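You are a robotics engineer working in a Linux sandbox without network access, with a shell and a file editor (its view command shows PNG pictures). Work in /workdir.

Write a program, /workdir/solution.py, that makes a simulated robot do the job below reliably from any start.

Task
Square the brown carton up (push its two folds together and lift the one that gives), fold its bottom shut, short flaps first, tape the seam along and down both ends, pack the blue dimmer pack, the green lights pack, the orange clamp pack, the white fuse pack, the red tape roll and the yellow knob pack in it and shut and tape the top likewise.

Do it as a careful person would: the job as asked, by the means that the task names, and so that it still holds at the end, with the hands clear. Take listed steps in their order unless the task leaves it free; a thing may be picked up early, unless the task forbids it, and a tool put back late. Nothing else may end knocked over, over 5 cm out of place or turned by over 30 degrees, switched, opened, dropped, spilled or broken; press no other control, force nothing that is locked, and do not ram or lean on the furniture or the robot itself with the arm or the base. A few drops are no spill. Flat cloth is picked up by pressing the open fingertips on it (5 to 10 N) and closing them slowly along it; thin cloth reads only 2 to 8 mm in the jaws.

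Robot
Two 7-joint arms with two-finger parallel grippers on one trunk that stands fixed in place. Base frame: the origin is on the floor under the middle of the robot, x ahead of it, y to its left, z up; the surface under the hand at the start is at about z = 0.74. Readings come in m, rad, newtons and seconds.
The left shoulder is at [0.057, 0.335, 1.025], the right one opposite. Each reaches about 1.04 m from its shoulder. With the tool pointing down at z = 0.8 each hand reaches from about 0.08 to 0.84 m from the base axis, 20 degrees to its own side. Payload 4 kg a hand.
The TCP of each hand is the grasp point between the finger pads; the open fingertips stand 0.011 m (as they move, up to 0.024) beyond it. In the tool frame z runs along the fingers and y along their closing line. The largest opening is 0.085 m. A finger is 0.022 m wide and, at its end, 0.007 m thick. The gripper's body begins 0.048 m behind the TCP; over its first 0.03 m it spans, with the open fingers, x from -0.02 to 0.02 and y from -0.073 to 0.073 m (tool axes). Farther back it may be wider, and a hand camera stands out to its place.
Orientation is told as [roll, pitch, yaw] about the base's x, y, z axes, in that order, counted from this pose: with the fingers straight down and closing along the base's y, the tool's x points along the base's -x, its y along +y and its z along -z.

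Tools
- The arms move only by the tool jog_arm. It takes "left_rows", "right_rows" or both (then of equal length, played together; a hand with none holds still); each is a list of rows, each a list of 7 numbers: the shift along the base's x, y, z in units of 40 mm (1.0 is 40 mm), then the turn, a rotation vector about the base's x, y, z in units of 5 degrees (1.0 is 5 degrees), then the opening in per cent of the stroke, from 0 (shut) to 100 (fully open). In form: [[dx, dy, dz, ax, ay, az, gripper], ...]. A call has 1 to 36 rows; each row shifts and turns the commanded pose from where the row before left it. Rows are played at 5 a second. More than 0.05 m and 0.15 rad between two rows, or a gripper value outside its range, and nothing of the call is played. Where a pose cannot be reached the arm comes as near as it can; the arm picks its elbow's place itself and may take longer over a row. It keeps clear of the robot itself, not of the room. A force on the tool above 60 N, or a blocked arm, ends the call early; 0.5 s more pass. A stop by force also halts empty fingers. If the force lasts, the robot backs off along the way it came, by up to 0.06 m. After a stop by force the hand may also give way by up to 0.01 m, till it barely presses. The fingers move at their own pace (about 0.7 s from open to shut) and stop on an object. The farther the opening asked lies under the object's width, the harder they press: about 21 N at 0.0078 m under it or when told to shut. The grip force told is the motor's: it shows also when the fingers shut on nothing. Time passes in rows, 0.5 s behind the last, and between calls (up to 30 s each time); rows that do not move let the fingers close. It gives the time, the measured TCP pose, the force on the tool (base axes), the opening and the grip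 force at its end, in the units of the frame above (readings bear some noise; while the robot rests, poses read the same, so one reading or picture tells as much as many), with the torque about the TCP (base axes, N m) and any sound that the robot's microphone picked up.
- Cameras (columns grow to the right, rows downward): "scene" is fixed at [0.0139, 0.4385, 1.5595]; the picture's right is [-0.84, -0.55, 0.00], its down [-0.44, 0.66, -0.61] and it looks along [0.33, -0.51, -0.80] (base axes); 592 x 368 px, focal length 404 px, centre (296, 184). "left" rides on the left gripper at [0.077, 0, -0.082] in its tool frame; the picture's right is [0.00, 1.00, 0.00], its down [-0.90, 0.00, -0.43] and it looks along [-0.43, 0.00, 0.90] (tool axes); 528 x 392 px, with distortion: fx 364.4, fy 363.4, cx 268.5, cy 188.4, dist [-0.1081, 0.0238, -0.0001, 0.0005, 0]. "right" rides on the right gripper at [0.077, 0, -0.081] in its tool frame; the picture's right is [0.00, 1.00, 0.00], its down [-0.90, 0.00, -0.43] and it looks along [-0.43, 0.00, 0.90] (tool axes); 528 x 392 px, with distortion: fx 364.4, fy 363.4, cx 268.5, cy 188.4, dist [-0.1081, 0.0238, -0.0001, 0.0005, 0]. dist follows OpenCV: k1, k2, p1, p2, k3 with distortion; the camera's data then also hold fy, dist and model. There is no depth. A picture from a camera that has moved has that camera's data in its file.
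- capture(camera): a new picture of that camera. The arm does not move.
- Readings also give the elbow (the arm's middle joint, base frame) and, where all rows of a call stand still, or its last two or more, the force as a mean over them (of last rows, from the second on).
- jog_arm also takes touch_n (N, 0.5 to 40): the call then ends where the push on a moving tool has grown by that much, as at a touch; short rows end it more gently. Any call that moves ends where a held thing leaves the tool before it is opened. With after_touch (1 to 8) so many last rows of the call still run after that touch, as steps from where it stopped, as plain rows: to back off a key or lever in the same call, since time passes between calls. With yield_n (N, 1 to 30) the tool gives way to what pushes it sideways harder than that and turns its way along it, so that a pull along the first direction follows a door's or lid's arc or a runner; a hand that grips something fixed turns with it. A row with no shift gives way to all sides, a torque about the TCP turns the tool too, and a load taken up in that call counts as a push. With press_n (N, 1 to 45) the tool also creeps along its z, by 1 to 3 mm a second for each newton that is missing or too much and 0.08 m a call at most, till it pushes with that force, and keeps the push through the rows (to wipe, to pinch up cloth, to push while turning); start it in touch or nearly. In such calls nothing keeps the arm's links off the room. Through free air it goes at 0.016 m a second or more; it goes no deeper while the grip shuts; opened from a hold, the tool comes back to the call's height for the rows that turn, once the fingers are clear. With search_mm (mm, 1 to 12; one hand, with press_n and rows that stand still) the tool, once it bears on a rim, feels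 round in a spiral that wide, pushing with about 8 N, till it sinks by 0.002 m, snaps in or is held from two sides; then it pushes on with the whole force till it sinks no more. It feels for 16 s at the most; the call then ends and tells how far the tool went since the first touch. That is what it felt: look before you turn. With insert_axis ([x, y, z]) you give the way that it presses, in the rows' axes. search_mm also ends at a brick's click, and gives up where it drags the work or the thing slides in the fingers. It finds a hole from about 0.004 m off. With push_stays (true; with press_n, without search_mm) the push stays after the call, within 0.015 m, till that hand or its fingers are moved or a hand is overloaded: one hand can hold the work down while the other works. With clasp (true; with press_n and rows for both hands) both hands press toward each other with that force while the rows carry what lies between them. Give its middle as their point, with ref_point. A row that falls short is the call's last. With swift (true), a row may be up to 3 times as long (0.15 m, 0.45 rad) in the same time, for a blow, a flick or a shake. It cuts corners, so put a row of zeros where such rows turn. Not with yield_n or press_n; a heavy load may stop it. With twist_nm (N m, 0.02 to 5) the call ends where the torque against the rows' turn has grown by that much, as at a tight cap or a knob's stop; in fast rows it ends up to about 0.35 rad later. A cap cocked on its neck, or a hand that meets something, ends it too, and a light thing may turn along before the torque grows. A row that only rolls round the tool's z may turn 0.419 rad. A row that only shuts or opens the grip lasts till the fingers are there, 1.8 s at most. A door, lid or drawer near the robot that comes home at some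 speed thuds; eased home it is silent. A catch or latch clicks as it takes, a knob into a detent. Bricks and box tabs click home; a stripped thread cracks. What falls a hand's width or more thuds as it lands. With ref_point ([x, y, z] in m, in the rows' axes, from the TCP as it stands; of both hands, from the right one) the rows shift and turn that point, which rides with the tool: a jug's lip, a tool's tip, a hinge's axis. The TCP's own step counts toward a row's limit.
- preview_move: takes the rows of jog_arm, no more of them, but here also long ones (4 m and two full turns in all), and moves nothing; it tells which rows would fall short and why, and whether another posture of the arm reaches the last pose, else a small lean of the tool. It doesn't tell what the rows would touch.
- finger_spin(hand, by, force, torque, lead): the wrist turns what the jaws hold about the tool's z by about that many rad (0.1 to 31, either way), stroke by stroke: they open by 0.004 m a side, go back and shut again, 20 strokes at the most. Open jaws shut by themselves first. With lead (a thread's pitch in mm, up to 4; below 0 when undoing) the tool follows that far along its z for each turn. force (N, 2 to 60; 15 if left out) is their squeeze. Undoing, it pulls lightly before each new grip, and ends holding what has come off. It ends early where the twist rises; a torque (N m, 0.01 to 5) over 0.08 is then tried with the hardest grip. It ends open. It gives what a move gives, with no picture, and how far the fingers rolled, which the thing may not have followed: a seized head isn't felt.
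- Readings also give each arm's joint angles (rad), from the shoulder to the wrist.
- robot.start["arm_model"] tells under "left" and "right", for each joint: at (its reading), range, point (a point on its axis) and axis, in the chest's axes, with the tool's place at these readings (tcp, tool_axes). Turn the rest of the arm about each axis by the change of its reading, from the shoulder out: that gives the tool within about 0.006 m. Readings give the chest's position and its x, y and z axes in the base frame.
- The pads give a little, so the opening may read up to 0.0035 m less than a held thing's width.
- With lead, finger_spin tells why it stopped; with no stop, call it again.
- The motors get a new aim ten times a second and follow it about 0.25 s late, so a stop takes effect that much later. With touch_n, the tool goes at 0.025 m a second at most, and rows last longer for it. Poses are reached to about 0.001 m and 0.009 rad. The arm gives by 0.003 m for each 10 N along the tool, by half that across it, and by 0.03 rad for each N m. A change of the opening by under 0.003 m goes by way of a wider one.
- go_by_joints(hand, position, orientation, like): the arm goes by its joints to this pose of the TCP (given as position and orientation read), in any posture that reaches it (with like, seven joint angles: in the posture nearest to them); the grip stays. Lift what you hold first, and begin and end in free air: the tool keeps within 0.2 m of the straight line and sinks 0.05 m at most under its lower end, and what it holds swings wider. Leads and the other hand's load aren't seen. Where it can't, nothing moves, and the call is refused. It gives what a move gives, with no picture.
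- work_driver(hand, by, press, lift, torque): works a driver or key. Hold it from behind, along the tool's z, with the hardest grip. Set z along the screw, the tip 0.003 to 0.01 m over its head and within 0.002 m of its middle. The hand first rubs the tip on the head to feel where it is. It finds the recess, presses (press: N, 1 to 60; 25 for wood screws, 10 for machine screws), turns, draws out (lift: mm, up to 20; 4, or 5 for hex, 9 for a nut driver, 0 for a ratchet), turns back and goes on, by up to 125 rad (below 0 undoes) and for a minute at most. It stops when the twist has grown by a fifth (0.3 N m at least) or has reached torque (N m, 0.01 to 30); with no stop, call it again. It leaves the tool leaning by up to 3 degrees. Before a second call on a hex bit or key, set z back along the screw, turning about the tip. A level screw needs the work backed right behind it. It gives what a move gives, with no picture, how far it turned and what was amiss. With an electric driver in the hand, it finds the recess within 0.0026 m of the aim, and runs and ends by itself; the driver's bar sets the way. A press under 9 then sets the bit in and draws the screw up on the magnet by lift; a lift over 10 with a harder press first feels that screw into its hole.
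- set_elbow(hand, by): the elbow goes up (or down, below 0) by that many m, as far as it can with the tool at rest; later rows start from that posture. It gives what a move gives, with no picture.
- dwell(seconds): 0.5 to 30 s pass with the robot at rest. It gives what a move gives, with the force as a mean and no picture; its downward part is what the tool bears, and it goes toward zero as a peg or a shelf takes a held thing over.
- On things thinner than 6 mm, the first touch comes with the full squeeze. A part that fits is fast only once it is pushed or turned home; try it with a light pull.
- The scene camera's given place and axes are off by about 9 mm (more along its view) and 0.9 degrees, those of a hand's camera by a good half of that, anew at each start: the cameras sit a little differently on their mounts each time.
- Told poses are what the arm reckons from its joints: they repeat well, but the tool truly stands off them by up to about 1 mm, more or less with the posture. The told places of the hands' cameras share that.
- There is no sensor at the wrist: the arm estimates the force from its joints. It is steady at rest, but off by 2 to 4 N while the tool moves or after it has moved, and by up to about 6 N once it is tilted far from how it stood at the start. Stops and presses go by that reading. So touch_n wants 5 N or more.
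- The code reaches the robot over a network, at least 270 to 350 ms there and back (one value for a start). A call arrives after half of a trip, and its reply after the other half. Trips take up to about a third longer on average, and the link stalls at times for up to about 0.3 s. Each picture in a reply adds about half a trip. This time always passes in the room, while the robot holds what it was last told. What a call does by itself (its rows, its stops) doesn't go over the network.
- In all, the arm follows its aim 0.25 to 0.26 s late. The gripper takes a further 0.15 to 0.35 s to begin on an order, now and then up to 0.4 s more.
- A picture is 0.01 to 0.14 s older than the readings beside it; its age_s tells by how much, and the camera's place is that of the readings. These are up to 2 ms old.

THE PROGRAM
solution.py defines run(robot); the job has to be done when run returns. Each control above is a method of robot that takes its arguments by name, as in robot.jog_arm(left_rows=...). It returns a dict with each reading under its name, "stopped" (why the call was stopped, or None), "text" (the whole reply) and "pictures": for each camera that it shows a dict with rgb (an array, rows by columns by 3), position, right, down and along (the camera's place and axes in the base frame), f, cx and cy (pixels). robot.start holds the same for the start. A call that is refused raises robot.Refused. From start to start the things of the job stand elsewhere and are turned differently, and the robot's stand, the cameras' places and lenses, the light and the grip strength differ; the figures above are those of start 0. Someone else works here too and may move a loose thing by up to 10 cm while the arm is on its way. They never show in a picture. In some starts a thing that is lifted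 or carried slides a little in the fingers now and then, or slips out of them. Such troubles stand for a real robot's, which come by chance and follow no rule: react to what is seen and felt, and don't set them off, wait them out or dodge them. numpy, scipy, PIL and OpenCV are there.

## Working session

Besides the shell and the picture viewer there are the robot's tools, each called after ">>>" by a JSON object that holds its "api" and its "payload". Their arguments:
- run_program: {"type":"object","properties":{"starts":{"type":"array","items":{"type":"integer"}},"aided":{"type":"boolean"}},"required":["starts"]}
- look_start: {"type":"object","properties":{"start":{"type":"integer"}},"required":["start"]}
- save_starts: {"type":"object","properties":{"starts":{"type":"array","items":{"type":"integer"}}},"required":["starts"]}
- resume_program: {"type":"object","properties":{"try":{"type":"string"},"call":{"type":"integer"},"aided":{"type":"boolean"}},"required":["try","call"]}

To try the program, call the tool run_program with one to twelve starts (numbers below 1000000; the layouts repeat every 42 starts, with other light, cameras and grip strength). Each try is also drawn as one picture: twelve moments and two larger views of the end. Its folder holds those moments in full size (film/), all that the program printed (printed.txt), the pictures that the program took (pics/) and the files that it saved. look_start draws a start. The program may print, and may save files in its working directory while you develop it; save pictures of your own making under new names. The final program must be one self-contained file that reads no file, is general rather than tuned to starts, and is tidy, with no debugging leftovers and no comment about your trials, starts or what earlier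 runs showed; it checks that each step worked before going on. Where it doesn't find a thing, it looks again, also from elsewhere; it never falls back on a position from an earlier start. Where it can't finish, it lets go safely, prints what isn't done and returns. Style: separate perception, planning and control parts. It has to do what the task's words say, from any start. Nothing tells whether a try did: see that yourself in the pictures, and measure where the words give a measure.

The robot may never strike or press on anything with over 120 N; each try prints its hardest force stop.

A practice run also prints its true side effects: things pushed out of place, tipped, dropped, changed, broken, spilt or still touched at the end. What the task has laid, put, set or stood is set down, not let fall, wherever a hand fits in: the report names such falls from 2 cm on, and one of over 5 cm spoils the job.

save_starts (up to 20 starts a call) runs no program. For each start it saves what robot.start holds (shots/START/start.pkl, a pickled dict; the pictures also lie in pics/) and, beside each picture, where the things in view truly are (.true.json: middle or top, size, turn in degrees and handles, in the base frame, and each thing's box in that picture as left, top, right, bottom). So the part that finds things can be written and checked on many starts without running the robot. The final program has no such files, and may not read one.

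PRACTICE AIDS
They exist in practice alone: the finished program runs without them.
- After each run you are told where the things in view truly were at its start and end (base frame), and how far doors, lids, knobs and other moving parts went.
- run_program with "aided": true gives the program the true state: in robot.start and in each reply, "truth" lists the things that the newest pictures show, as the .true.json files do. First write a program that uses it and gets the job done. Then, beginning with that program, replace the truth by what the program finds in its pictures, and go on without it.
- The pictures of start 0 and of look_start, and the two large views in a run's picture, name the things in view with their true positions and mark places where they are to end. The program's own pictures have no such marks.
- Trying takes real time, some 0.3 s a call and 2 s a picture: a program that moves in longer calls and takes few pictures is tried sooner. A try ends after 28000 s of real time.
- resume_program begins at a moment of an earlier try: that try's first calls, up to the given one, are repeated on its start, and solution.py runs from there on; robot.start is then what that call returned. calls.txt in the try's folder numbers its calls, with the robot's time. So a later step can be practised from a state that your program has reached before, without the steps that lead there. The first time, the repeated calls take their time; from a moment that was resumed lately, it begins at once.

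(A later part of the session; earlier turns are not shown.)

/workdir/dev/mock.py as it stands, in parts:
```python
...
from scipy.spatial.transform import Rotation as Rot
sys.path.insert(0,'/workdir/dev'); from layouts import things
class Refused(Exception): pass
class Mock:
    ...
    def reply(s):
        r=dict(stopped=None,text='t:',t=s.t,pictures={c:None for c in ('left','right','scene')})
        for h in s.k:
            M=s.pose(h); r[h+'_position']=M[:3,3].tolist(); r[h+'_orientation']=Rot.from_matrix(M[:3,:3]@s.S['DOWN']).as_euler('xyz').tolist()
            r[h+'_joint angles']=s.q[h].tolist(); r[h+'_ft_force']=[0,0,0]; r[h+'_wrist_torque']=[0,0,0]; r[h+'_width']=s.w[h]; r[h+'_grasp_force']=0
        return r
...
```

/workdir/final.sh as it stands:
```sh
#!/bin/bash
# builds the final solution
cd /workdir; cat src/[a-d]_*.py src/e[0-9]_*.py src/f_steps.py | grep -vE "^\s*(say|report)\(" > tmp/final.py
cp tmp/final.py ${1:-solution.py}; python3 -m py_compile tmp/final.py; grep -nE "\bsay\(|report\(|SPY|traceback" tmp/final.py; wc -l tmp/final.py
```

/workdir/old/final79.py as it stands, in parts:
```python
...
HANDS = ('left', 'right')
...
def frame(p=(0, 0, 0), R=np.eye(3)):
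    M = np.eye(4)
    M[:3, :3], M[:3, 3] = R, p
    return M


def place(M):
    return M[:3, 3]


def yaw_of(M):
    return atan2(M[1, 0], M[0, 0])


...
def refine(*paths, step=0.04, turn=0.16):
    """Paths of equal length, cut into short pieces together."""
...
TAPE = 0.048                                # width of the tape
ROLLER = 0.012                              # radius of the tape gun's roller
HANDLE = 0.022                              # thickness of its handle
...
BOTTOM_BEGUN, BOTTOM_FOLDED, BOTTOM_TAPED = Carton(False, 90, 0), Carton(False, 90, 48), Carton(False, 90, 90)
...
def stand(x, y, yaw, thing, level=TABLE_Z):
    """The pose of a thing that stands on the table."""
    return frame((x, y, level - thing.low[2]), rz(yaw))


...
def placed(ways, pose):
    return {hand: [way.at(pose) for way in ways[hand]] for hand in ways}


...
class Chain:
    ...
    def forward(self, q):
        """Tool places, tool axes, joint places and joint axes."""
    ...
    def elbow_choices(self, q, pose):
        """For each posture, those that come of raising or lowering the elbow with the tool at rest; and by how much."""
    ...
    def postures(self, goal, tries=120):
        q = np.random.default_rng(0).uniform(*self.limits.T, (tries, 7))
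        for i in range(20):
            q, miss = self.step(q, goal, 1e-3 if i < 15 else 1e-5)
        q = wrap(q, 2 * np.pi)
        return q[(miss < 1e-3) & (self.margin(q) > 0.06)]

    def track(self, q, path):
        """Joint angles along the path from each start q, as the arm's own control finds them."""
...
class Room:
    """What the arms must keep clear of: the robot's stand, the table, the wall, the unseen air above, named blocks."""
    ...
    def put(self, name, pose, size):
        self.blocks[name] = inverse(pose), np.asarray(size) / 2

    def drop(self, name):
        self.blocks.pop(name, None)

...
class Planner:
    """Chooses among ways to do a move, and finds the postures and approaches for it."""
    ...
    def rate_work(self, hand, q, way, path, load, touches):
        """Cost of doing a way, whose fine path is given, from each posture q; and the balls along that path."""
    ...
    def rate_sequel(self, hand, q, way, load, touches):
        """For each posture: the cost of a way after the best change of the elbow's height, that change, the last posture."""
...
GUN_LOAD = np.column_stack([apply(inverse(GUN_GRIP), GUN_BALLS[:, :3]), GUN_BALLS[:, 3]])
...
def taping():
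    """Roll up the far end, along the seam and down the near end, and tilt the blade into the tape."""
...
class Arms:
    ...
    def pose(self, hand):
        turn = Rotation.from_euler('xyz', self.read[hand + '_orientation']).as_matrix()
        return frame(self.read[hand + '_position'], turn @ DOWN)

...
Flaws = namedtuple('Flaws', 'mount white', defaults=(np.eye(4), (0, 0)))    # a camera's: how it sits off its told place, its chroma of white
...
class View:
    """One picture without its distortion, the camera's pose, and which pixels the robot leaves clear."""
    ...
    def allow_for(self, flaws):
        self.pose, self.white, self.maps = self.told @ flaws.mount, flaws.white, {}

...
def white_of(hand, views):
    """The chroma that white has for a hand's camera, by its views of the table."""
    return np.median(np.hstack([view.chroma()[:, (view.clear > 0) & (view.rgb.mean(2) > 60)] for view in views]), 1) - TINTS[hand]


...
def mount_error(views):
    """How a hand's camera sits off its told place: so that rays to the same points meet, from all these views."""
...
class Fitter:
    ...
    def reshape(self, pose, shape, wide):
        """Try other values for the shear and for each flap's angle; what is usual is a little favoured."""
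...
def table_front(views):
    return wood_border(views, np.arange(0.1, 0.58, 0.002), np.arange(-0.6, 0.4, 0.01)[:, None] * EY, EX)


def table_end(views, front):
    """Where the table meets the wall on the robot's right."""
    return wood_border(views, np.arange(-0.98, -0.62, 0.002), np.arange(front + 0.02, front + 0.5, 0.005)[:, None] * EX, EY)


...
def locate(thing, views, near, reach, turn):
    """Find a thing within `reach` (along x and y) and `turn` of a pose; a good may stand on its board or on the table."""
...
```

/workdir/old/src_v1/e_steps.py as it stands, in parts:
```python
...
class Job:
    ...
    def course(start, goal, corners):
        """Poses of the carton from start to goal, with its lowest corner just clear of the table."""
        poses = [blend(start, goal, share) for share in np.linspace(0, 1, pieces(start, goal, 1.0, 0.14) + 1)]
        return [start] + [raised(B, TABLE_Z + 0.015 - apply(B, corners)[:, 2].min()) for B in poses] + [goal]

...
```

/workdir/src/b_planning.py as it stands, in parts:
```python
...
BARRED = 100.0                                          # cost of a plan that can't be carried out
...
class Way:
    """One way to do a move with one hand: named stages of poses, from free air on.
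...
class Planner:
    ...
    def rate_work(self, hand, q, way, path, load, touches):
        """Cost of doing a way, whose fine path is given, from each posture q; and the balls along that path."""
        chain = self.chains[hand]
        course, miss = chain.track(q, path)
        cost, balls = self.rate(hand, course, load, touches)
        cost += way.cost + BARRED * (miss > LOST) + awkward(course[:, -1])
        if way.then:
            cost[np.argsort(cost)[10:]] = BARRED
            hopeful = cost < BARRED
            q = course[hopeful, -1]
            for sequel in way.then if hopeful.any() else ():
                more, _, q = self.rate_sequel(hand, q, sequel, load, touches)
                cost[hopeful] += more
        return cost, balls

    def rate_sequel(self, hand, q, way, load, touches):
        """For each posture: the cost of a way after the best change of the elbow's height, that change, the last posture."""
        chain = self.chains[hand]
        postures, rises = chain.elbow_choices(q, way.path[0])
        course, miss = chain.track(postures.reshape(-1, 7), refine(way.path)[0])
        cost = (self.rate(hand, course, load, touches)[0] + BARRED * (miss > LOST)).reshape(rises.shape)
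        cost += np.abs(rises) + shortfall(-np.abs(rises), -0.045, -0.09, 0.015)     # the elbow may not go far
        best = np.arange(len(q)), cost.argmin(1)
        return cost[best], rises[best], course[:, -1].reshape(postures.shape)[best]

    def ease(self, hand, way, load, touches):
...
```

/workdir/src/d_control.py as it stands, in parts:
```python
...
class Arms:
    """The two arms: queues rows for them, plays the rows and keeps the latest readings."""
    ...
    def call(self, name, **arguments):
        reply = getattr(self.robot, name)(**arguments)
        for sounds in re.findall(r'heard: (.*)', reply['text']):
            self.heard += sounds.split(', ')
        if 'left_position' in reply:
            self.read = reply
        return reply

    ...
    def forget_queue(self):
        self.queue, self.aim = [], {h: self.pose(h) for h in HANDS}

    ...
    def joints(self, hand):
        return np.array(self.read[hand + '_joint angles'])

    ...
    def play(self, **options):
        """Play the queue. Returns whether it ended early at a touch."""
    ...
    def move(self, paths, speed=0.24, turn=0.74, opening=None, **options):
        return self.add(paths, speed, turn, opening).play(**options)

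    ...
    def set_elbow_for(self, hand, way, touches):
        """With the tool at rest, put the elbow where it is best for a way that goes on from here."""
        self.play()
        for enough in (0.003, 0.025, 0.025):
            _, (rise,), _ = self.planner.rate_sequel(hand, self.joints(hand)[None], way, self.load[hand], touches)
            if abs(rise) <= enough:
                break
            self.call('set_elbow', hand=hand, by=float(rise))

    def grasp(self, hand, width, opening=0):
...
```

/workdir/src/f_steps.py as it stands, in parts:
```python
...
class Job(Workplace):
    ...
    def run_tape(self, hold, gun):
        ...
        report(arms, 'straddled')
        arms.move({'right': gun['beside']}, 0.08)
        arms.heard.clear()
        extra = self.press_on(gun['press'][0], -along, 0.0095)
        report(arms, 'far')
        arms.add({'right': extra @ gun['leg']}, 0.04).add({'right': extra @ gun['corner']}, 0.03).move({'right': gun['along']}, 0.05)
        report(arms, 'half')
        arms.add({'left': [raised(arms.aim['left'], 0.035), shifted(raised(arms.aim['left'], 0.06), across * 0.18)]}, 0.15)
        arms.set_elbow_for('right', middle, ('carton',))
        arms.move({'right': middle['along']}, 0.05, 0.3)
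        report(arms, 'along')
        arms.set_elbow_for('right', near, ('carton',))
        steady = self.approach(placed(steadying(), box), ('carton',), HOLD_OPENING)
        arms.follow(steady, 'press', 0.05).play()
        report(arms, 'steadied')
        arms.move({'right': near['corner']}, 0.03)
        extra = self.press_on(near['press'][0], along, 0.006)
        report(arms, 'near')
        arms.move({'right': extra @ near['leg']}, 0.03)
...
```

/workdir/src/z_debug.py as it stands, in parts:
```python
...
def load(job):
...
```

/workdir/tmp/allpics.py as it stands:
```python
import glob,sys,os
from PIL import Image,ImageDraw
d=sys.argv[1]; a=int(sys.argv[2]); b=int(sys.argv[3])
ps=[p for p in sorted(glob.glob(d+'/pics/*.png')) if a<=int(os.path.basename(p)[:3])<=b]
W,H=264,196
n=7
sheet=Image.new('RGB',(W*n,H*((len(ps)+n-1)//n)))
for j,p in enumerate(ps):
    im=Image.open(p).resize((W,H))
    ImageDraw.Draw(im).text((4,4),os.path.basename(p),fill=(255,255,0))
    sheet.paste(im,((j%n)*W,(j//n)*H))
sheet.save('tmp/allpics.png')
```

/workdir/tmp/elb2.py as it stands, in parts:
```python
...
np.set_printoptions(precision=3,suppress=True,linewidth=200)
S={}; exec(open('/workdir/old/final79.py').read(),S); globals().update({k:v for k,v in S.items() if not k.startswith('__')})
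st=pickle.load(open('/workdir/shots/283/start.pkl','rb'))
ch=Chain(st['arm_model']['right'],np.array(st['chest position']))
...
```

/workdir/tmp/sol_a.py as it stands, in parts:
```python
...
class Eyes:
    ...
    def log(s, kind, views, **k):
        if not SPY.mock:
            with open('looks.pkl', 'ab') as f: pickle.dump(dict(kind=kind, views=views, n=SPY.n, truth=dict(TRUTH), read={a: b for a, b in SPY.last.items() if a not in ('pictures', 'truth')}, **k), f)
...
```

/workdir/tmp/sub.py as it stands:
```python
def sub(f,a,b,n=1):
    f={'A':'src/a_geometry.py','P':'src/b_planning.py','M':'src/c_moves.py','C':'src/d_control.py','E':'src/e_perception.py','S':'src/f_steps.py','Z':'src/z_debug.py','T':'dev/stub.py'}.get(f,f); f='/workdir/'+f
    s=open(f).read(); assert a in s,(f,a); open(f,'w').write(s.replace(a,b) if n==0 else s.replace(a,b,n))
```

```bash
cd /workdir && cat > tmp/elb3.py <<'E'
import sys,glob,pickle,os,json,numpy as np
from PIL import Image
np.set_printoptions(precision=3,suppress=True,linewidth=200)
S={}; exec(open(os.environ.get('SOL','/workdir/old/final79.py')).read(),S); globals().update({k:v for k,v in S.items() if not k.startswith('__')})
st=pickle.load(open('/workdir/shots/283/start.pkl','rb'))
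D='/workdir/runs/079_start283/pics/'
def V(name,fl=None):
    p=json.load(open(D+name+'.json')); p['rgb']=np.array(Image.open(D+name+'.png').convert('RGB')); v=View(p,fl or Flaws())
    v.clear[int(v.clear.shape[0]*0.6):,:170]=0; v.clear[int(v.clear.shape[0]*0.6):,-170:]=0
    return v
vs={h:[V(os.path.basename(p)[:-4]) for p in sorted(glob.glob(D+'0[0-3]*%s.png'%h)) if 0<int(os.path.basename(p)[:3])<=30] for h in HANDS}
fl={}
for h in HANDS:
    fl[h]=Flaws(mount_error(vs[h]),white_of(h,vs[h]))
    for v in vs[h]: v.allow_for(fl[h])
seen=vs['left']+vs['right']; front=table_front(seen); end=table_end(seen,front); print('front',front,'wall',end+0.02)
fit=locate(BOTTOM_FOLDED,[V('145_left',fl['left'])],stand(0.38,-0.08,50,BOTTOM_FOLDED),(0.12,0.12),30); print(place(fit.pose),yaw_of(fit.pose))
room=Room(); room.front_x,room.wall_y=front,end+0.02
ck=pickle.load(open('/workdir/runs/076_start115/ck_5.pkl','rb')); room.blocks=ck['room']['blocks']; room.drop('tape gun'); room.put('carton',fit.pose@frame(BOTTOM_FOLDED.middle),BOTTOM_FOLDED.size)
pl=Planner(st,room); ch=pl.chains['right']
way=placed(taping(),fit.pose)['right'][0]; path,=refine(way.path); q=ch.postures(path[0])
cost,_=pl.rate_work('right',q,way,path,GUN_LOAD,('carton',))
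for i in np.argsort(cost)[:10]:
    c,_=ch.track(q[i][None],path); q1=c[:,-1]
    po,ri=ch.elbow_choices(q1,way.then[0].path[0]); co,_=ch.track(po.reshape(-1,7),refine(way.then[0].path)[0])
    print('%.1f'%cost[i],q[i].round(2),'best',pl.rate_sequel('right',q1,way.then[0],GUN_LOAD,('carton',))[:2]); print('     rise',ri[0]); print('     gap ',ch.forward(co[:,-1])[2][:,3,1]-room.wall_y)
pickle.dump((room.__dict__,fit.pose),open('/workdir/tmp/r283.pkl','wb'))
E
python3 tmp/elb3.py
```

```text
front 0.2000000000000001 wall -0.6759999999999997
[ 0.423 -0.072  0.861] 47.50567532983713
1.6 [-0.21  0.84 -1.13  0.92 -0.22  1.6  -1.26] best (array([0.037]), array([0.037]))
     rise [ 0.     0.022  0.037  0.047  0.052  0.052  0.052  0.    -0.027 -0.059 -0.095 -0.131 -0.167 -0.2  ]
     gap  [ 0.01   0.107  0.192  0.238  0.269  0.269  0.269  0.01  -0.042 -0.06  -0.053 -0.027  0.015  0.068]
1.6 [-0.18  0.8  -1.01  0.93 -0.31  1.62 -1.2 ] best (array([0.019]), array([0.019]))
     rise [ 0.     0.019  0.031  0.039  0.041  0.041  0.041  0.    -0.025 -0.054 -0.088 -0.125 -0.161 -0.196]
     gap  [ 0.054  0.156  0.218  0.255  0.269  0.269  0.269  0.054 -0.021 -0.055 -0.059 -0.042 -0.007  0.04 ]
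1.6 [-0.17  0.79 -0.96  0.93 -0.35  1.63 -1.18] best (array([0.018]), array([0.018]))
     rise [ 0.     0.018  0.029  0.036  0.036  0.036  0.036  0.    -0.024 -0.052 -0.086 -0.122 -0.158 -0.193]
     gap  [ 0.073  0.171  0.226  0.26   0.26   0.26   0.26   0.073 -0.011 -0.051 -0.06  -0.047 -0.015  0.031]
2.1 [ 0.03  0.66 -0.37  0.94 -0.73  1.75 -0.98] best (array([0.01]), array([-0.01]))
     rise [ 0.     0.005  0.005  0.005  0.005  0.005  0.005  0.    -0.01  -0.025 -0.047 -0.074 -0.106 -0.141]
     gap  [ 0.239  0.27   0.27   0.27   0.27   0.27   0.27   0.239  0.194  0.111  0.013 -0.041 -0.06  -0.054]
2.1 [ 0.04  0.66 -0.33  0.94 -0.75  1.76 -0.97] best (array([0.009]), array([-0.009]))
     rise [ 0.     0.004  0.004  0.004  0.004  0.004  0.004  0.    -0.009 -0.024 -0.044 -0.071 -0.102 -0.137]
     gap  [ 0.244  0.274  0.274  0.274  0.274  0.274  0.274  0.244  0.202  0.126  0.025 -0.036 -0.059 -0.056]
100.0 [ 2.84 -0.89  1.81  0.98 -0.08  1.59 -1.33] best (array([2.018]), array([0.037]))
     rise [ 0.     0.026  0.037  0.037  0.037  0.037  0.037  0.    -0.032 -0.068 -0.107 -0.145 -0.163 -0.163]
     gap  [-0.032  0.04   0.098  0.098  0.098  0.098  0.098 -0.032 -0.058 -0.056 -0.032  0.009  0.035  0.035]
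100.0 [ 2.89 -0.78  2.12  0.97  2.82 -1.63  1.97] best (array([104.265]), array([0.01]))
     rise [ 0.     0.01   0.01   0.01   0.01   0.01   0.01   0.    -0.011 -0.011 -0.011 -0.011 -0.011 -0.011]
     gap  [0.071 0.132 0.132 0.132 0.132 0.132 0.132 0.071 0.019 0.019 0.019 0.019 0.019 0.019]
100.0 [ 2.84 -0.89  1.81  0.98 -0.08  1.59 -1.33] best (array([2.131]), array([0.037]))
     rise [ 0.     0.027  0.037  0.037  0.037  0.037  0.037  0.    -0.032 -0.069 -0.107 -0.145 -0.163 -0.163]
     gap  [-0.033  0.037  0.094  0.094  0.094  0.094  0.094 -0.033 -0.059 -0.055 -0.031  0.011  0.036  0.036]
100.0 [ 2.84 -1.06  1.42  0.98 -2.87 -1.6   1.59] best (array([105.832]), array([-0.038]))
     rise [ 0.     0.     0.     0.     0.     0.     0.     0.    -0.038 -0.076 -0.112 -0.112 -0.112 -0.112]
     gap  [-0.058 -0.058 -0.058 -0.058 -0.058 -0.058 -0.058 -0.058 -0.037  0.002  0.052  0.052  0.052  0.052]
100.0 [ 2.94 -1.25  0.96  0.97  0.71  1.73 -1.81] best (array([103.921]), array([-0.018]))
     rise [ 0.     0.038  0.076  0.113  0.146  0.173  0.184  0.    -0.018 -0.018 -0.018 -0.018 -0.018 -0.018]
     gap  [ 0.016 -0.027 -0.054 -0.059 -0.038  0.026  0.081  0.016  0.042  0.042  0.042  0.042  0.042  0.042]
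```

```bash
cd /workdir && cat > tmp/elb4.py <<'E'
import sys,glob,pickle,os,numpy as np
from numpy import array,float64
for d in sorted(glob.glob('/workdir/runs/07[246]_start*')):
    if not os.path.exists(d+'/log.txt'): continue
    L=[eval(l) for l in open(d+'/log.txt')]
    s=''
    for i,(n,name,k,r) in enumerate(L):
        if name=='set_elbow': s+=f" [{n} {k['by']*1000:.0f}>{(r['right_elbow'][2]-L[i-1][3]['right_elbow'][2])*1000:.0f} {r['t']-L[i-1][3]['t']:.1f}s q0={r['right_joint angles'][0]:.1f}]"
    print(d[-8:],s)
E
python3 tmp/elb4.py; grep -h -i "elbow" runs/074_start147/out.txt runs/076_start120/out.txt | head; sed -n 298,346p src/f_steps.py; python3 tmp/allpics.py runs/079_start266 25 70; sed -n 24,60p runs/079_start266/calls.txt | tr '\n' ';'
```

```text
start100  [121 48>42 1.8s q0=-0.3] [305 38>34 1.5s q0=-1.4]
start101 
start102  [118 18>14 1.5s q0=-0.2] [328 43>38 1.8s q0=-0.3] [330 26>22 1.5s q0=-1.2]
start104 
start105  [117 122>24 3.1s q0=-0.5]
_start96  [112 22>16 1.5s q0=-0.3] [114 35>8 1.8s q0=-1.6] [306 40>33 1.8s q0=-0.3] [308 20>14 1.5s q0=-1.3]
_start97  [125 18>15 1.4s q0=-0.2] [302 40>33 1.8s q0=-0.2] [304 19>17 1.6s q0=-1.0]
_start98  [303 22>17 1.5s q0=-0.4] [305 32>29 1.6s q0=-1.3]
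_start99  [110 22>18 1.4s q0=-0.4]
start106 
start108 
start109  [137 23>20 1.5s q0=-0.3] [139 37>35 1.5s q0=-1.4] [140 25>26 1.7s q0=-1.2] [322 39>34 1.8s q0=-0.2] [324 19>2 1.8s q0=-1.2]
start110  [117 35>30 1.8s q0=-0.1] [293 36>27 2.1s q0=-0.1] [295 23>20 1.8s q0=-0.9]
start111 
start112  [117 23>18 1.5s q0=-0.5] [315 19>17 1.5s q0=-0.4]
start113  [120 25>20 1.5s q0=-0.3] [122 47>43 1.6s q0=-1.5] [343 40>37 1.5s q0=-1.5]
start114 
start147  [119 22>17 1.5s q0=-0.4] [312 25>20 1.5s q0=-0.4] [314 40>38 1.7s q0=-1.4] [366 25>21 1.6s q0=-0.4] [368 40>3 1.9s q0=-1.5] [369 39>0 2.1s q0=-1.5] [370 39>0 2.1s q0=-1.5]
start115  [126 19>16 1.5s q0=-0.1] [128 24>1 1.8s q0=-1.3] [312 32>28 1.8s q0=0.1] [314 13>10 1.5s q0=-0.7]
start116  [295 19>16 1.4s q0=-0.3]
start117 
start118  [124 -16>-11 1.5s q0=-0.3] [308 21>18 1.7s q0=-0.3] [310 30>28 1.6s q0=-1.2]
start120  [118 23>18 1.6s q0=-0.3] [120 40>4 1.8s q0=-1.5] [121 38>39 1.6s q0=-1.4]
start121  [123 -33>-35 1.6s q0=-0.7] [302 -23>-21 1.6s q0=-1.6]
start122  [118 -33>-34 1.5s q0=-0.6]
start123 
start124  [109 23>17 1.6s q0=-0.2] [111 31>29 1.6s q0=-1.3] [295 40>35 1.9s q0=-0.2] [297 22>20 1.7s q0=-1.0]
start125  [116 23>19 1.6s q0=-0.3] [118 40>37 1.5s q0=-1.5] [119 28>27 1.6s q0=-1.3] [304 21>16 1.5s q0=-0.2] [306 25>22 1.6s q0=-1.1]
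    def lay_ready(self):
        """Slide the flat carton to where there is room to square it."""
        move = squaring()
        for _ in range(TRIES):
            flat = self.find(FLAT)
            spots = [flat] + [stand(self.room.front_x + x, self.room.wall_y + y, 0, FLAT)
                              for x in np.arange(0.12, 0.22, 0.015) for y in np.arange(0.55, 0.68, 0.015)]

            def costs(pose):
                yield self.clearance(LYING, pose @ SQUARED) + (0 if pose is flat else 0.6) + abs(yaw_of(pose)) / 12
                yield self.planner.ease_of(placed(move, pose), ('carton', 'table'))

            goal, = self.easiest(FLAT, spots, costs)
            if offset(goal, flat) < 0.012:
                return
            ways = self.reach_for(FLAT, lambda pose: dragging(pose, goal), ('carton', 'table'), STROKE)
            self.arms.follow(ways, 'above').follow(ways, 'press', 0.04).play()
            report(self.arms, 'pressed')
            self.arms.follow(ways, 'drag', 0.08, 0.3).pause(ways, 1).follow(ways, 'clear', 0.15).play()
            self.note(FLAT, goal)
        raise Trouble('the flat carton does not slide into place')

    def push_folds(self):
        """Push the folds together, at another height if need be, till the force tells that one gives."""
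        arms = self.arms
        for higher in (0, 0.0015, -0.0015, 0.003):
            self.lay_ready()
            ways = self.reach_for(FLAT, lambda pose: placed(squaring(higher), pose), ('carton', 'table'),
                                  {'left': CLASP_OPENING, 'right': STROKE})
            across = self.box[:3, 1]
            arms.follow(ways, 'above').follow(ways, 'down', 0.06).play()
            report(arms, 'down')
            idle = arms.squeeze(across)
            arms.follow(ways, 'push', 0.03).play()
            report(arms, 'push')
            arms.follow(ways, 'open', 0.03).play()
            report(arms, 'open')
            if 3 < arms.squeeze(across) - idle < 28:
                return ways
            arms.move({h: shifted(arms.aim[h], across * 0.04 * SIDE[h]) for h in HANDS}, 0.06)
            arms.follow(ways, 'hover').play()
        raise Trouble('its fold does not rise')

    def square_up(self):
        ways = self.push_folds()
        with self.changing(LYING, self.box @ SQUARED):
            self.arms.follow(ways, 'rise', 0.07).follow(ways, 'level', 0.05, 0.5).follow(ways, 'leave')
            self.arms.follow(ways, 'over', 0.07).pause(HANDS, 10).follow(ways, 'back', 0.1).play()

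24 50.7 s capture;25 51.5 s capture;26 54.3 s jog_arm;27 56.5 s jog_arm;28 59.0 s jog_arm;29 66.8 s jog_arm;30 67.8 s capture;31 72.7 s jog_arm;32 73.6 s capture;33 80.5 s jog_arm;34 81.4 s capture;35 82.1 s capture;36 85.6 s jog_arm;37 88.6 s jog_arm;38 91.7 s jog_arm;39 93.5 s jog_arm;40 101.8 s jog_arm;41 107.1 s jog_arm;42 111.2 s jog_arm;43 112.1 s capture;44 149.1 s jog_arm;45 149.9 s capture;46 150.7 s capture;47 153.9 s jog_arm;48 160.1 s jog_arm;49 162.6 s jog_arm;50 167.0 s jog_arm;51 170.1 s go_by_joints;52 173.7 s go_by_joints;53 174.9 s jog_arm;54 175.4 s capture;55 184.0 s jog_arm;56 191.9 s jog_arm;57 192.4 s capture;58 194.8 s jog_arm;59 197.1 s jog_arm;60 200.9 s jog_arm;
```

View /workdir/tmp/allpics.png

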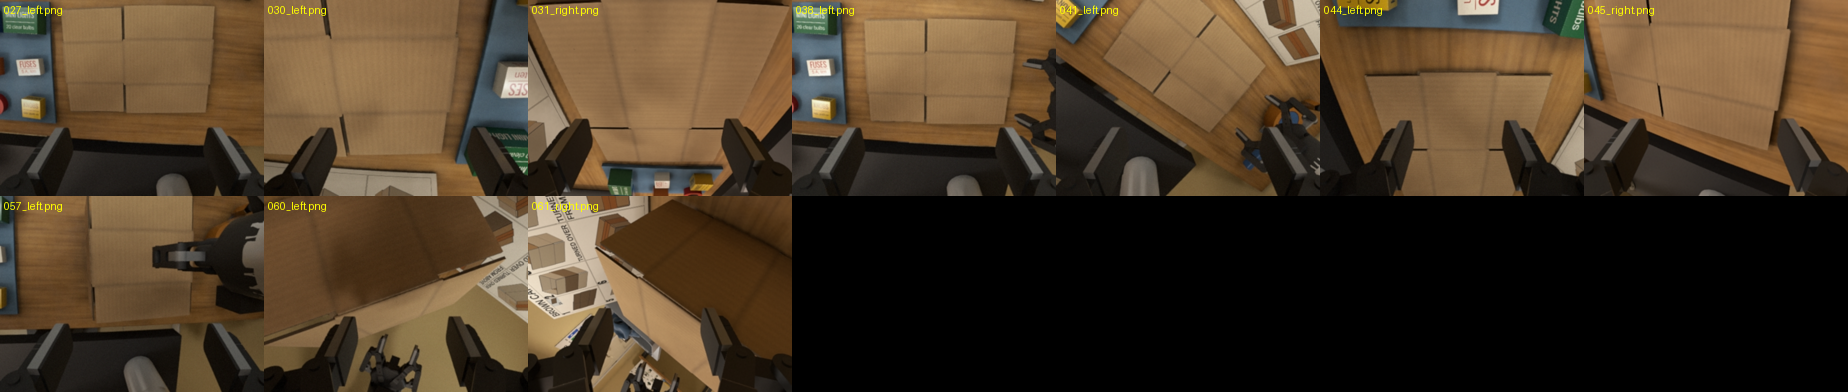

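```bash
cd /workdir && mkdir -p old/v79 && cp src/*.py old/v79/ && python3 - <<'E'
def sub(f,a,b):
    s=open(f).read(); assert s.count(a)==1,(f,a); open(f,'w').write(s.replace(a,b))
sub('src/b_planning.py','''    def rate_sequel(self, hand, q, way, load, touches):
        """For each posture: the cost of a way after the best change of the elbow's height, that change, the last posture."""
''','''    def rate_elbows(self, hand, q, way, load, touches):
        """For each posture and each change of its elbow's height, the first being none: a way's cost, that change, the last posture."""
''')
sub('src/b_planning.py','''        best = np.arange(len(q)), cost.argmin(1)
        return cost[best], rises[best], course[:, -1].reshape(postures.shape)[best]
''','''        return cost, rises, course[:, -1].reshape(postures.shape)
''')
sub('src/b_planning.py','''                more, _, q = self.rate_sequel(hand, q, sequel, load, touches)
                cost[hopeful] += more
''','''                more, _, ends = self.rate_elbows(hand, q, sequel, load, touches)
                cost[hopeful] += more.min(1)
                q = ends[np.arange(len(q)), more.argmin(1)]
''')
sub('src/d_control.py','''        """With the tool at rest, put the elbow where it is best for a way that goes on from here."""
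        self.play()
        for enough in (0.003, 0.025, 0.025):
            _, (rise,), _ = self.planner.rate_sequel(hand, self.joints(hand)[None], way, self.load[hand], touches)
            if abs(rise) <= enough:
                break
            self.call('set_elbow', hand=hand, by=float(rise))
''','''        """With the tool at rest, put the elbow where it is best for a way that goes on from here. Returns whether it got there."""
        self.play()
        for attempt in range(4):
            (cost,), (rises,), _ = self.planner.rate_elbows(hand, self.joints(hand)[None], way, self.load[hand], touches)
            rise = rises[cost.argmin()]
            if abs(rise) <= (0.025 if attempt else 0.003) and cost[0] < cost.min() + 0.7:
                return cost[0] < BARRED
            if attempt < 3:
                self.call('set_elbow', hand=hand, by=float(rise))
        return False

    def move_minding_elbow(self, hand, path, touches, speed, turn):
        """Go along a path; till the elbow is well placed for the rest of it, do so pose by pose and set the elbow anew."""
        while not self.set_elbow_for(hand, Way(rest=path), touches) and len(path) > 2:
            path = path[1:]
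            self.move({hand: path[0]}, speed, turn)
        self.move({hand: path}, speed, turn)
''')
sub('src/f_steps.py','''        arms.set_elbow_for('right', middle, ('carton',))
        arms.move({'right': middle['along']}, 0.05, 0.3)
''','''        arms.move_minding_elbow('right', middle['along'], ('carton',), 0.05, 0.3)
''')
E
grep -n rate_sequel src/*.py dev/stub.py dev/mock.py; ./final.sh tmp/cand.py; grep -n "^def dragging" -A22 src/c_moves.py; grep -h "pressed" runs/07[246]*/out.txt | head -40
cat > tmp/elb5.py <<'E'
import sys,pickle,numpy as np
sys.path.insert(0,'/workdir/dev'); import mock
np.set_printoptions(precision=3,suppress=True,linewidth=200)
for sol in ('old/final79.py','tmp/cand.py'):
  S={}; exec(open('/workdir/'+sol).read(),S); globals().update({k:v for k,v in S.items() if not k.startswith('__')})
  rd,box=pickle.load(open('/workdir/tmp/r283.pkl','rb')); room=Room(); room.__dict__.update(rd)
  for shares in ([0.85]*20,[0.45]+[0.85]*20,[0.3,0,0]+[0.85]*20,[0.1]*6+[0.85]*20,[0.1]*9+[0.85]*20):
    m=mock.Mock(S,31); pl=Planner(m.start,room); ch=pl.chains['right']
    way=placed(taping(),box)['right'][0]; path,=refine(way.path); q=ch.postures(path[0]); cost,_=pl.rate_work('right',q,way,path,GUN_LOAD,('carton',))
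    m.q['right']=ch.track(q[cost.argmin()][None],path)[0][0,-1]; m.cmd['right']=way.path[-1]
    it=iter(shares); log=[]
    def se(hand,by):
        c,r=ch.elbow_choices(m.q[hand][None],m.cmd[hand]); o=np.argsort(r[0]); by2=by*next(it)
        m.q[hand]=np.array([np.interp(by2,r[0][o],c[0][o][:,j]) for j in range(7)]); log.append('%.0f'%(by*1000)); return m.reply()
    m.set_elbow=se; jog=m.jog_arm
    def j(**k):
        r=jog(**k); log.append('gap%.3f'%(ch.forward(m.q['right'][None])[2][0,3,1]-room.wall_y)); return r
    m.jog_arm=j
    arms=Arms(m,pl); arms.read=m.reply(); arms.forget_queue(); arms.load['right']=GUN_LOAD
    if 'cand' in sol: arms.move_minding_elbow('right',way.then[0]['along'],('carton',),0.05,0.3)
    else: arms.set_elbow_for('right',way.then[0],('carton',)); arms.move({'right':way.then[0]['along']},0.05,0.3)
    print(sol,shares[:3],log)
E
python3 tmp/elb5.py
```

```text
2439 tmp/final.py
50:def dragging(start, goal):
51-    """Slide the flat carton over the table under the open fingertips of both hands; failing that, of one."""
52-    def way(y, turn, lean, cost):
53-        def tips(z):
54-            return with_point((0, y, z), rz(turn) @ ry(-lean) @ DOWN, (-FINGER * np.sign(lean), 0, tip_depth(STROKE)))
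55-
56-        return Way(cost + lean / 100, hover=start @ tips(0.12), above=start @ tips(0.025), press=start @ tips(0.004),
57-                   drag=course @ tips(0.004), clear=goal @ tips(0.1))
58-
59-    course = [blend(start, goal, share) for share in np.linspace(0, 1, 4)]
60-    return [{hand: [way(y, turn * SIDE[hand], lean, cost) for turn, lean in ((0, 0), (0, 20), (-50, 20), (-90, 20))] for hand, y in spots.items()}
61-            for cost, spots in ((0, {'left': 0.04, 'right': -0.18}), (12, {'right': -0.07}), (12, {'left': -0.07}))]
62-
63-
64-def squaring(higher=0.0):
65-    """Push the folds together till the right one rises, lead it up and then past upright, as card springs back."""
66-    def left(y, lean):
67-        return with_point((0, y, 2 * FINGER * sin(lean)), rx(-lean) @ rz(-90) @ DOWN, (-FINGER, 0, tip_depth(CLASP_OPENING)))
68-
69-    def right(y, z, lean, finger, yaw):
70-        side = finger * (STROKE / 2 + 0.001 * (finger + 1)) * cos(yaw)
71-        return with_point((0, y, z), rx(lean) @ rz(yaw) @ DOWN, (0, side, tip_depth(STROKE)))
72-
[26 66s] pressed L F[-4.  4. 16.] e[-0. -1.  9.] w85.6 R F[-3. -0. 27.] e[ 1.  0. 11.] w85.6
[26 66s] pressed L F[ 0.  3. 10.] e[ 0. -3.  6.] w86.0 R F[-3. -0. 17.] e[0. 1. 7.] w86.0
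[26 65s] pressed L F[-2.  4. 16.] e[ 0. -0.  9.] w85.5 R F[-4.  1. 27.] e[ 0. -0. 11.] w85.5
[26 70s] pressed L F[-3.  6. 18.] e[-0.  0. 10.] w85.7 R F[ 0.  3. 29.] e[ 0. -0. 11.] w85.7
[26 61s] pressed L F[ 0. -2.  7.] e[ 1. -2.  6.] w86.1 R F[-3. -0. 12.] e[1. 0. 7.] w85.5
[32 76s] pressed L F[-0.  5. 16.] e[ 0. -1.  9.] w85.6 R F[-3.  1. 30.] e[ 1.  0. 11.] w85.6
[26 69s] pressed L F[-6.  4. 16.] e[-0. -1.  9.] w85.7 R F[-3. -2. 26.] e[ 0.  0. 11.] w85.7
[26 62s] pressed L F[-4.  2. 13.] e[-0.  0.  9.] w85.5 R F[-6.  1. 26.] e[-1.  0. 11.] w86.1
[26 64s] pressed L F[-2.  1.  7.] e[-0. -2.  6.] w85.8 R F[-3.  1. 16.] e[0. 1. 6.] w85.5
[34 83s] pressed L F[-3. -0. 10.] e[-0. -1.  6.] w86.0 R F[-2. -0. 22.] e[-0.  0.  6.] w85.6
[26 66s] pressed L F[ 0. -1.  9.] e[ 1. -2.  5.] w86.2 R F[-3. -2. 14.] e[-0.  1.  7.] w85.4
[29 83s] pressed L F[-1.  1. 10.] e[ 0. -2.  8.] w86.0 R F[-1.  2. 18.] e[-0.  1.  6.] w86.0
[26 68s] pressed L F[ 0. -0.  9.] e[ 1. -2.  6.] w86.0 R F[-2. -1. 15.] e[-1.  1.  6.] w85.7
[26 64s] pressed L F[-6.  3. 13.] e[ 0. -1.  9.] w85.6 R F[-3.  0. 28.] e[-1. -0. 11.] w85.6
[26 68s] pressed L F[-1.  6. 20.] e[-0.  1.  9.] w85.5 R F[-3.  3. 27.] e[ 1.  0. 11.] w85.5
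[26 74s] pressed L F[-3.  5. 18.] e[ 0. -1. 10.] w85.6 R F[-1.  2. 33.] e[-1.  0. 11.] w85.6
[32 92s] pressed L F[-1. -2. 13.] e[ 0. -2.  6.] w86.4 R F[ 1.  2. 21.] e[0. 2. 6.] w86.1
[28 79s] pressed L F[-2.  2. 11.] e[-1. -2.  6.] w86.2 R F[-1.  2. 23.] e[-0.  1.  6.] w86.2
[26 64s] pressed L F[-2.  3. 13.] e[-0. -0.  9.] w85.6 R F[-7.  1. 24.] e[-1. -0. 11.] w86.1
[29 82s] pressed L F[-3.  1.  8.] e[-0. -2.  7.] w86.1 R F[-1.  2. 18.] e[0. 1. 6.] w86.1
[26 71s] pressed L F[-4.  3. 16.] e[-0. -0.  9.] w85.7 R F[-3. -0. 29.] e[ 1.  1. 11.] w85.7
[27 70s] pressed L F[-2.  3. 13.] e[ 0. -1.  9.] w85.8 R F[-6.  4. 23.] e[-0.  2. 11.] w86.1
[26 66s] pressed L F[-1.  1. 10.] e[-0. -2.  6.] w86.0 R F[-0. -1. 20.] e[1. 1. 6.] w86.0
[26 64s] pressed L F[-3.  5. 15.] e[-0.  0.  9.] w85.7 R F[-3.  1. 32.] e[-1.  1. 11.] w86.4
old/final79.py [0.85, 0.85, 0.85] ['37', 'gap0.170']
old/final79.py [0.45, 0.85, 0.85] ['37', 'gap0.081']
old/final79.py [0.3, 0, 0] ['37', 'gap0.052']
old/final79.py [0.1, 0.1, 0.1] ['37', 'gap0.019']
old/final79.py [0.1, 0.1, 0.1] ['37', 'gap0.019']
tmp/cand.py [0.85, 0.85, 0.85] ['37', 'gap0.170']
tmp/cand.py [0.45, 0.85, 0.85] ['37', '17', 'gap0.168']
tmp/cand.py [0.3, 0, 0] ['37', '19', '19', 'gap0.217', '21', 'gap0.130']
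tmp/cand.py [0.1, 0.1, 0.1] ['37', '21', '21', 'gap0.211', '22', '22', '21', 'gap0.167', '22', 'gap0.124']
tmp/cand.py [0.1, 0.1, 0.1] ['37', '21', '21', 'gap0.211', '22', '22', '21', 'gap0.167', '22', '21', '20', 'gap0.137', '22', 'gap0.130']
```

```bash
cd /workdir && ./final.sh && diff old/final79.py solution.py; python3 -m py_compile solution.py && cp solution.py old/final80.py && mkdir -p old/v80 && cp src/*.py old/v80/ && awk 'length>150' solution.py | wc -l
```

```text
2439 tmp/final.py
480,481c480,482
<                 more, _, q = self.rate_sequel(hand, q, sequel, load, touches)
<                 cost[hopeful] += more
---
>                 more, _, ends = self.rate_elbows(hand, q, sequel, load, touches)
>                 cost[hopeful] += more.min(1)
>                 q = ends[np.arange(len(q)), more.argmin(1)]
484,485c485,486
<     def rate_sequel(self, hand, q, way, load, touches):
<         """For each posture: the cost of a way after the best change of the elbow's height, that change, the last posture."""
---
>     def rate_elbows(self, hand, q, way, load, touches):
>         """For each posture and each change of its elbow's height, the first being none: a way's cost, that change, the last posture."""
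491,492c492
<         best = np.arange(len(q)), cost.argmin(1)
<         return cost[best], rises[best], course[:, -1].reshape(postures.shape)[best]
---
>         return cost, rises, course[:, -1].reshape(postures.shape)
1137c1137
<         """With the tool at rest, put the elbow where it is best for a way that goes on from here."""
---
>         """With the tool at rest, put the elbow where it is best for a way that goes on from here. Returns whether it got there."""
1139,1143c1139,1153
<         for enough in (0.003, 0.025, 0.025):
<             _, (rise,), _ = self.planner.rate_sequel(hand, self.joints(hand)[None], way, self.load[hand], touches)
<             if abs(rise) <= enough:
<                 break
<             self.call('set_elbow', hand=hand, by=float(rise))
---
>         for attempt in range(4):
>             (cost,), (rises,), _ = self.planner.rate_elbows(hand, self.joints(hand)[None], way, self.load[hand], touches)
>             rise = rises[cost.argmin()]
>             if abs(rise) <= (0.025 if attempt else 0.003) and cost[0] < cost.min() + 0.7:
>                 return cost[0] < BARRED
>             if attempt < 3:
>                 self.call('set_elbow', hand=hand, by=float(rise))
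>         return False
> 
>     def move_minding_elbow(self, hand, path, touches, speed, turn):
>         """Go along a path; till the elbow is well placed for the rest of it, do so pose by pose and set the elbow anew."""
>         while not self.set_elbow_for(hand, Way(rest=path), touches) and len(path) > 2:
>             path = path[1:]
>             self.move({hand: path[0]}, speed, turn)
>         self.move({hand: path}, speed, turn)
2241,2242c2251
<         arms.set_elbow_for('right', middle, ('carton',))
<         arms.move({'right': middle['along']}, 0.05, 0.3)
---
>         arms.move_minding_elbow('right', middle['along'], ('carton',), 0.05, 0.3)
0
```

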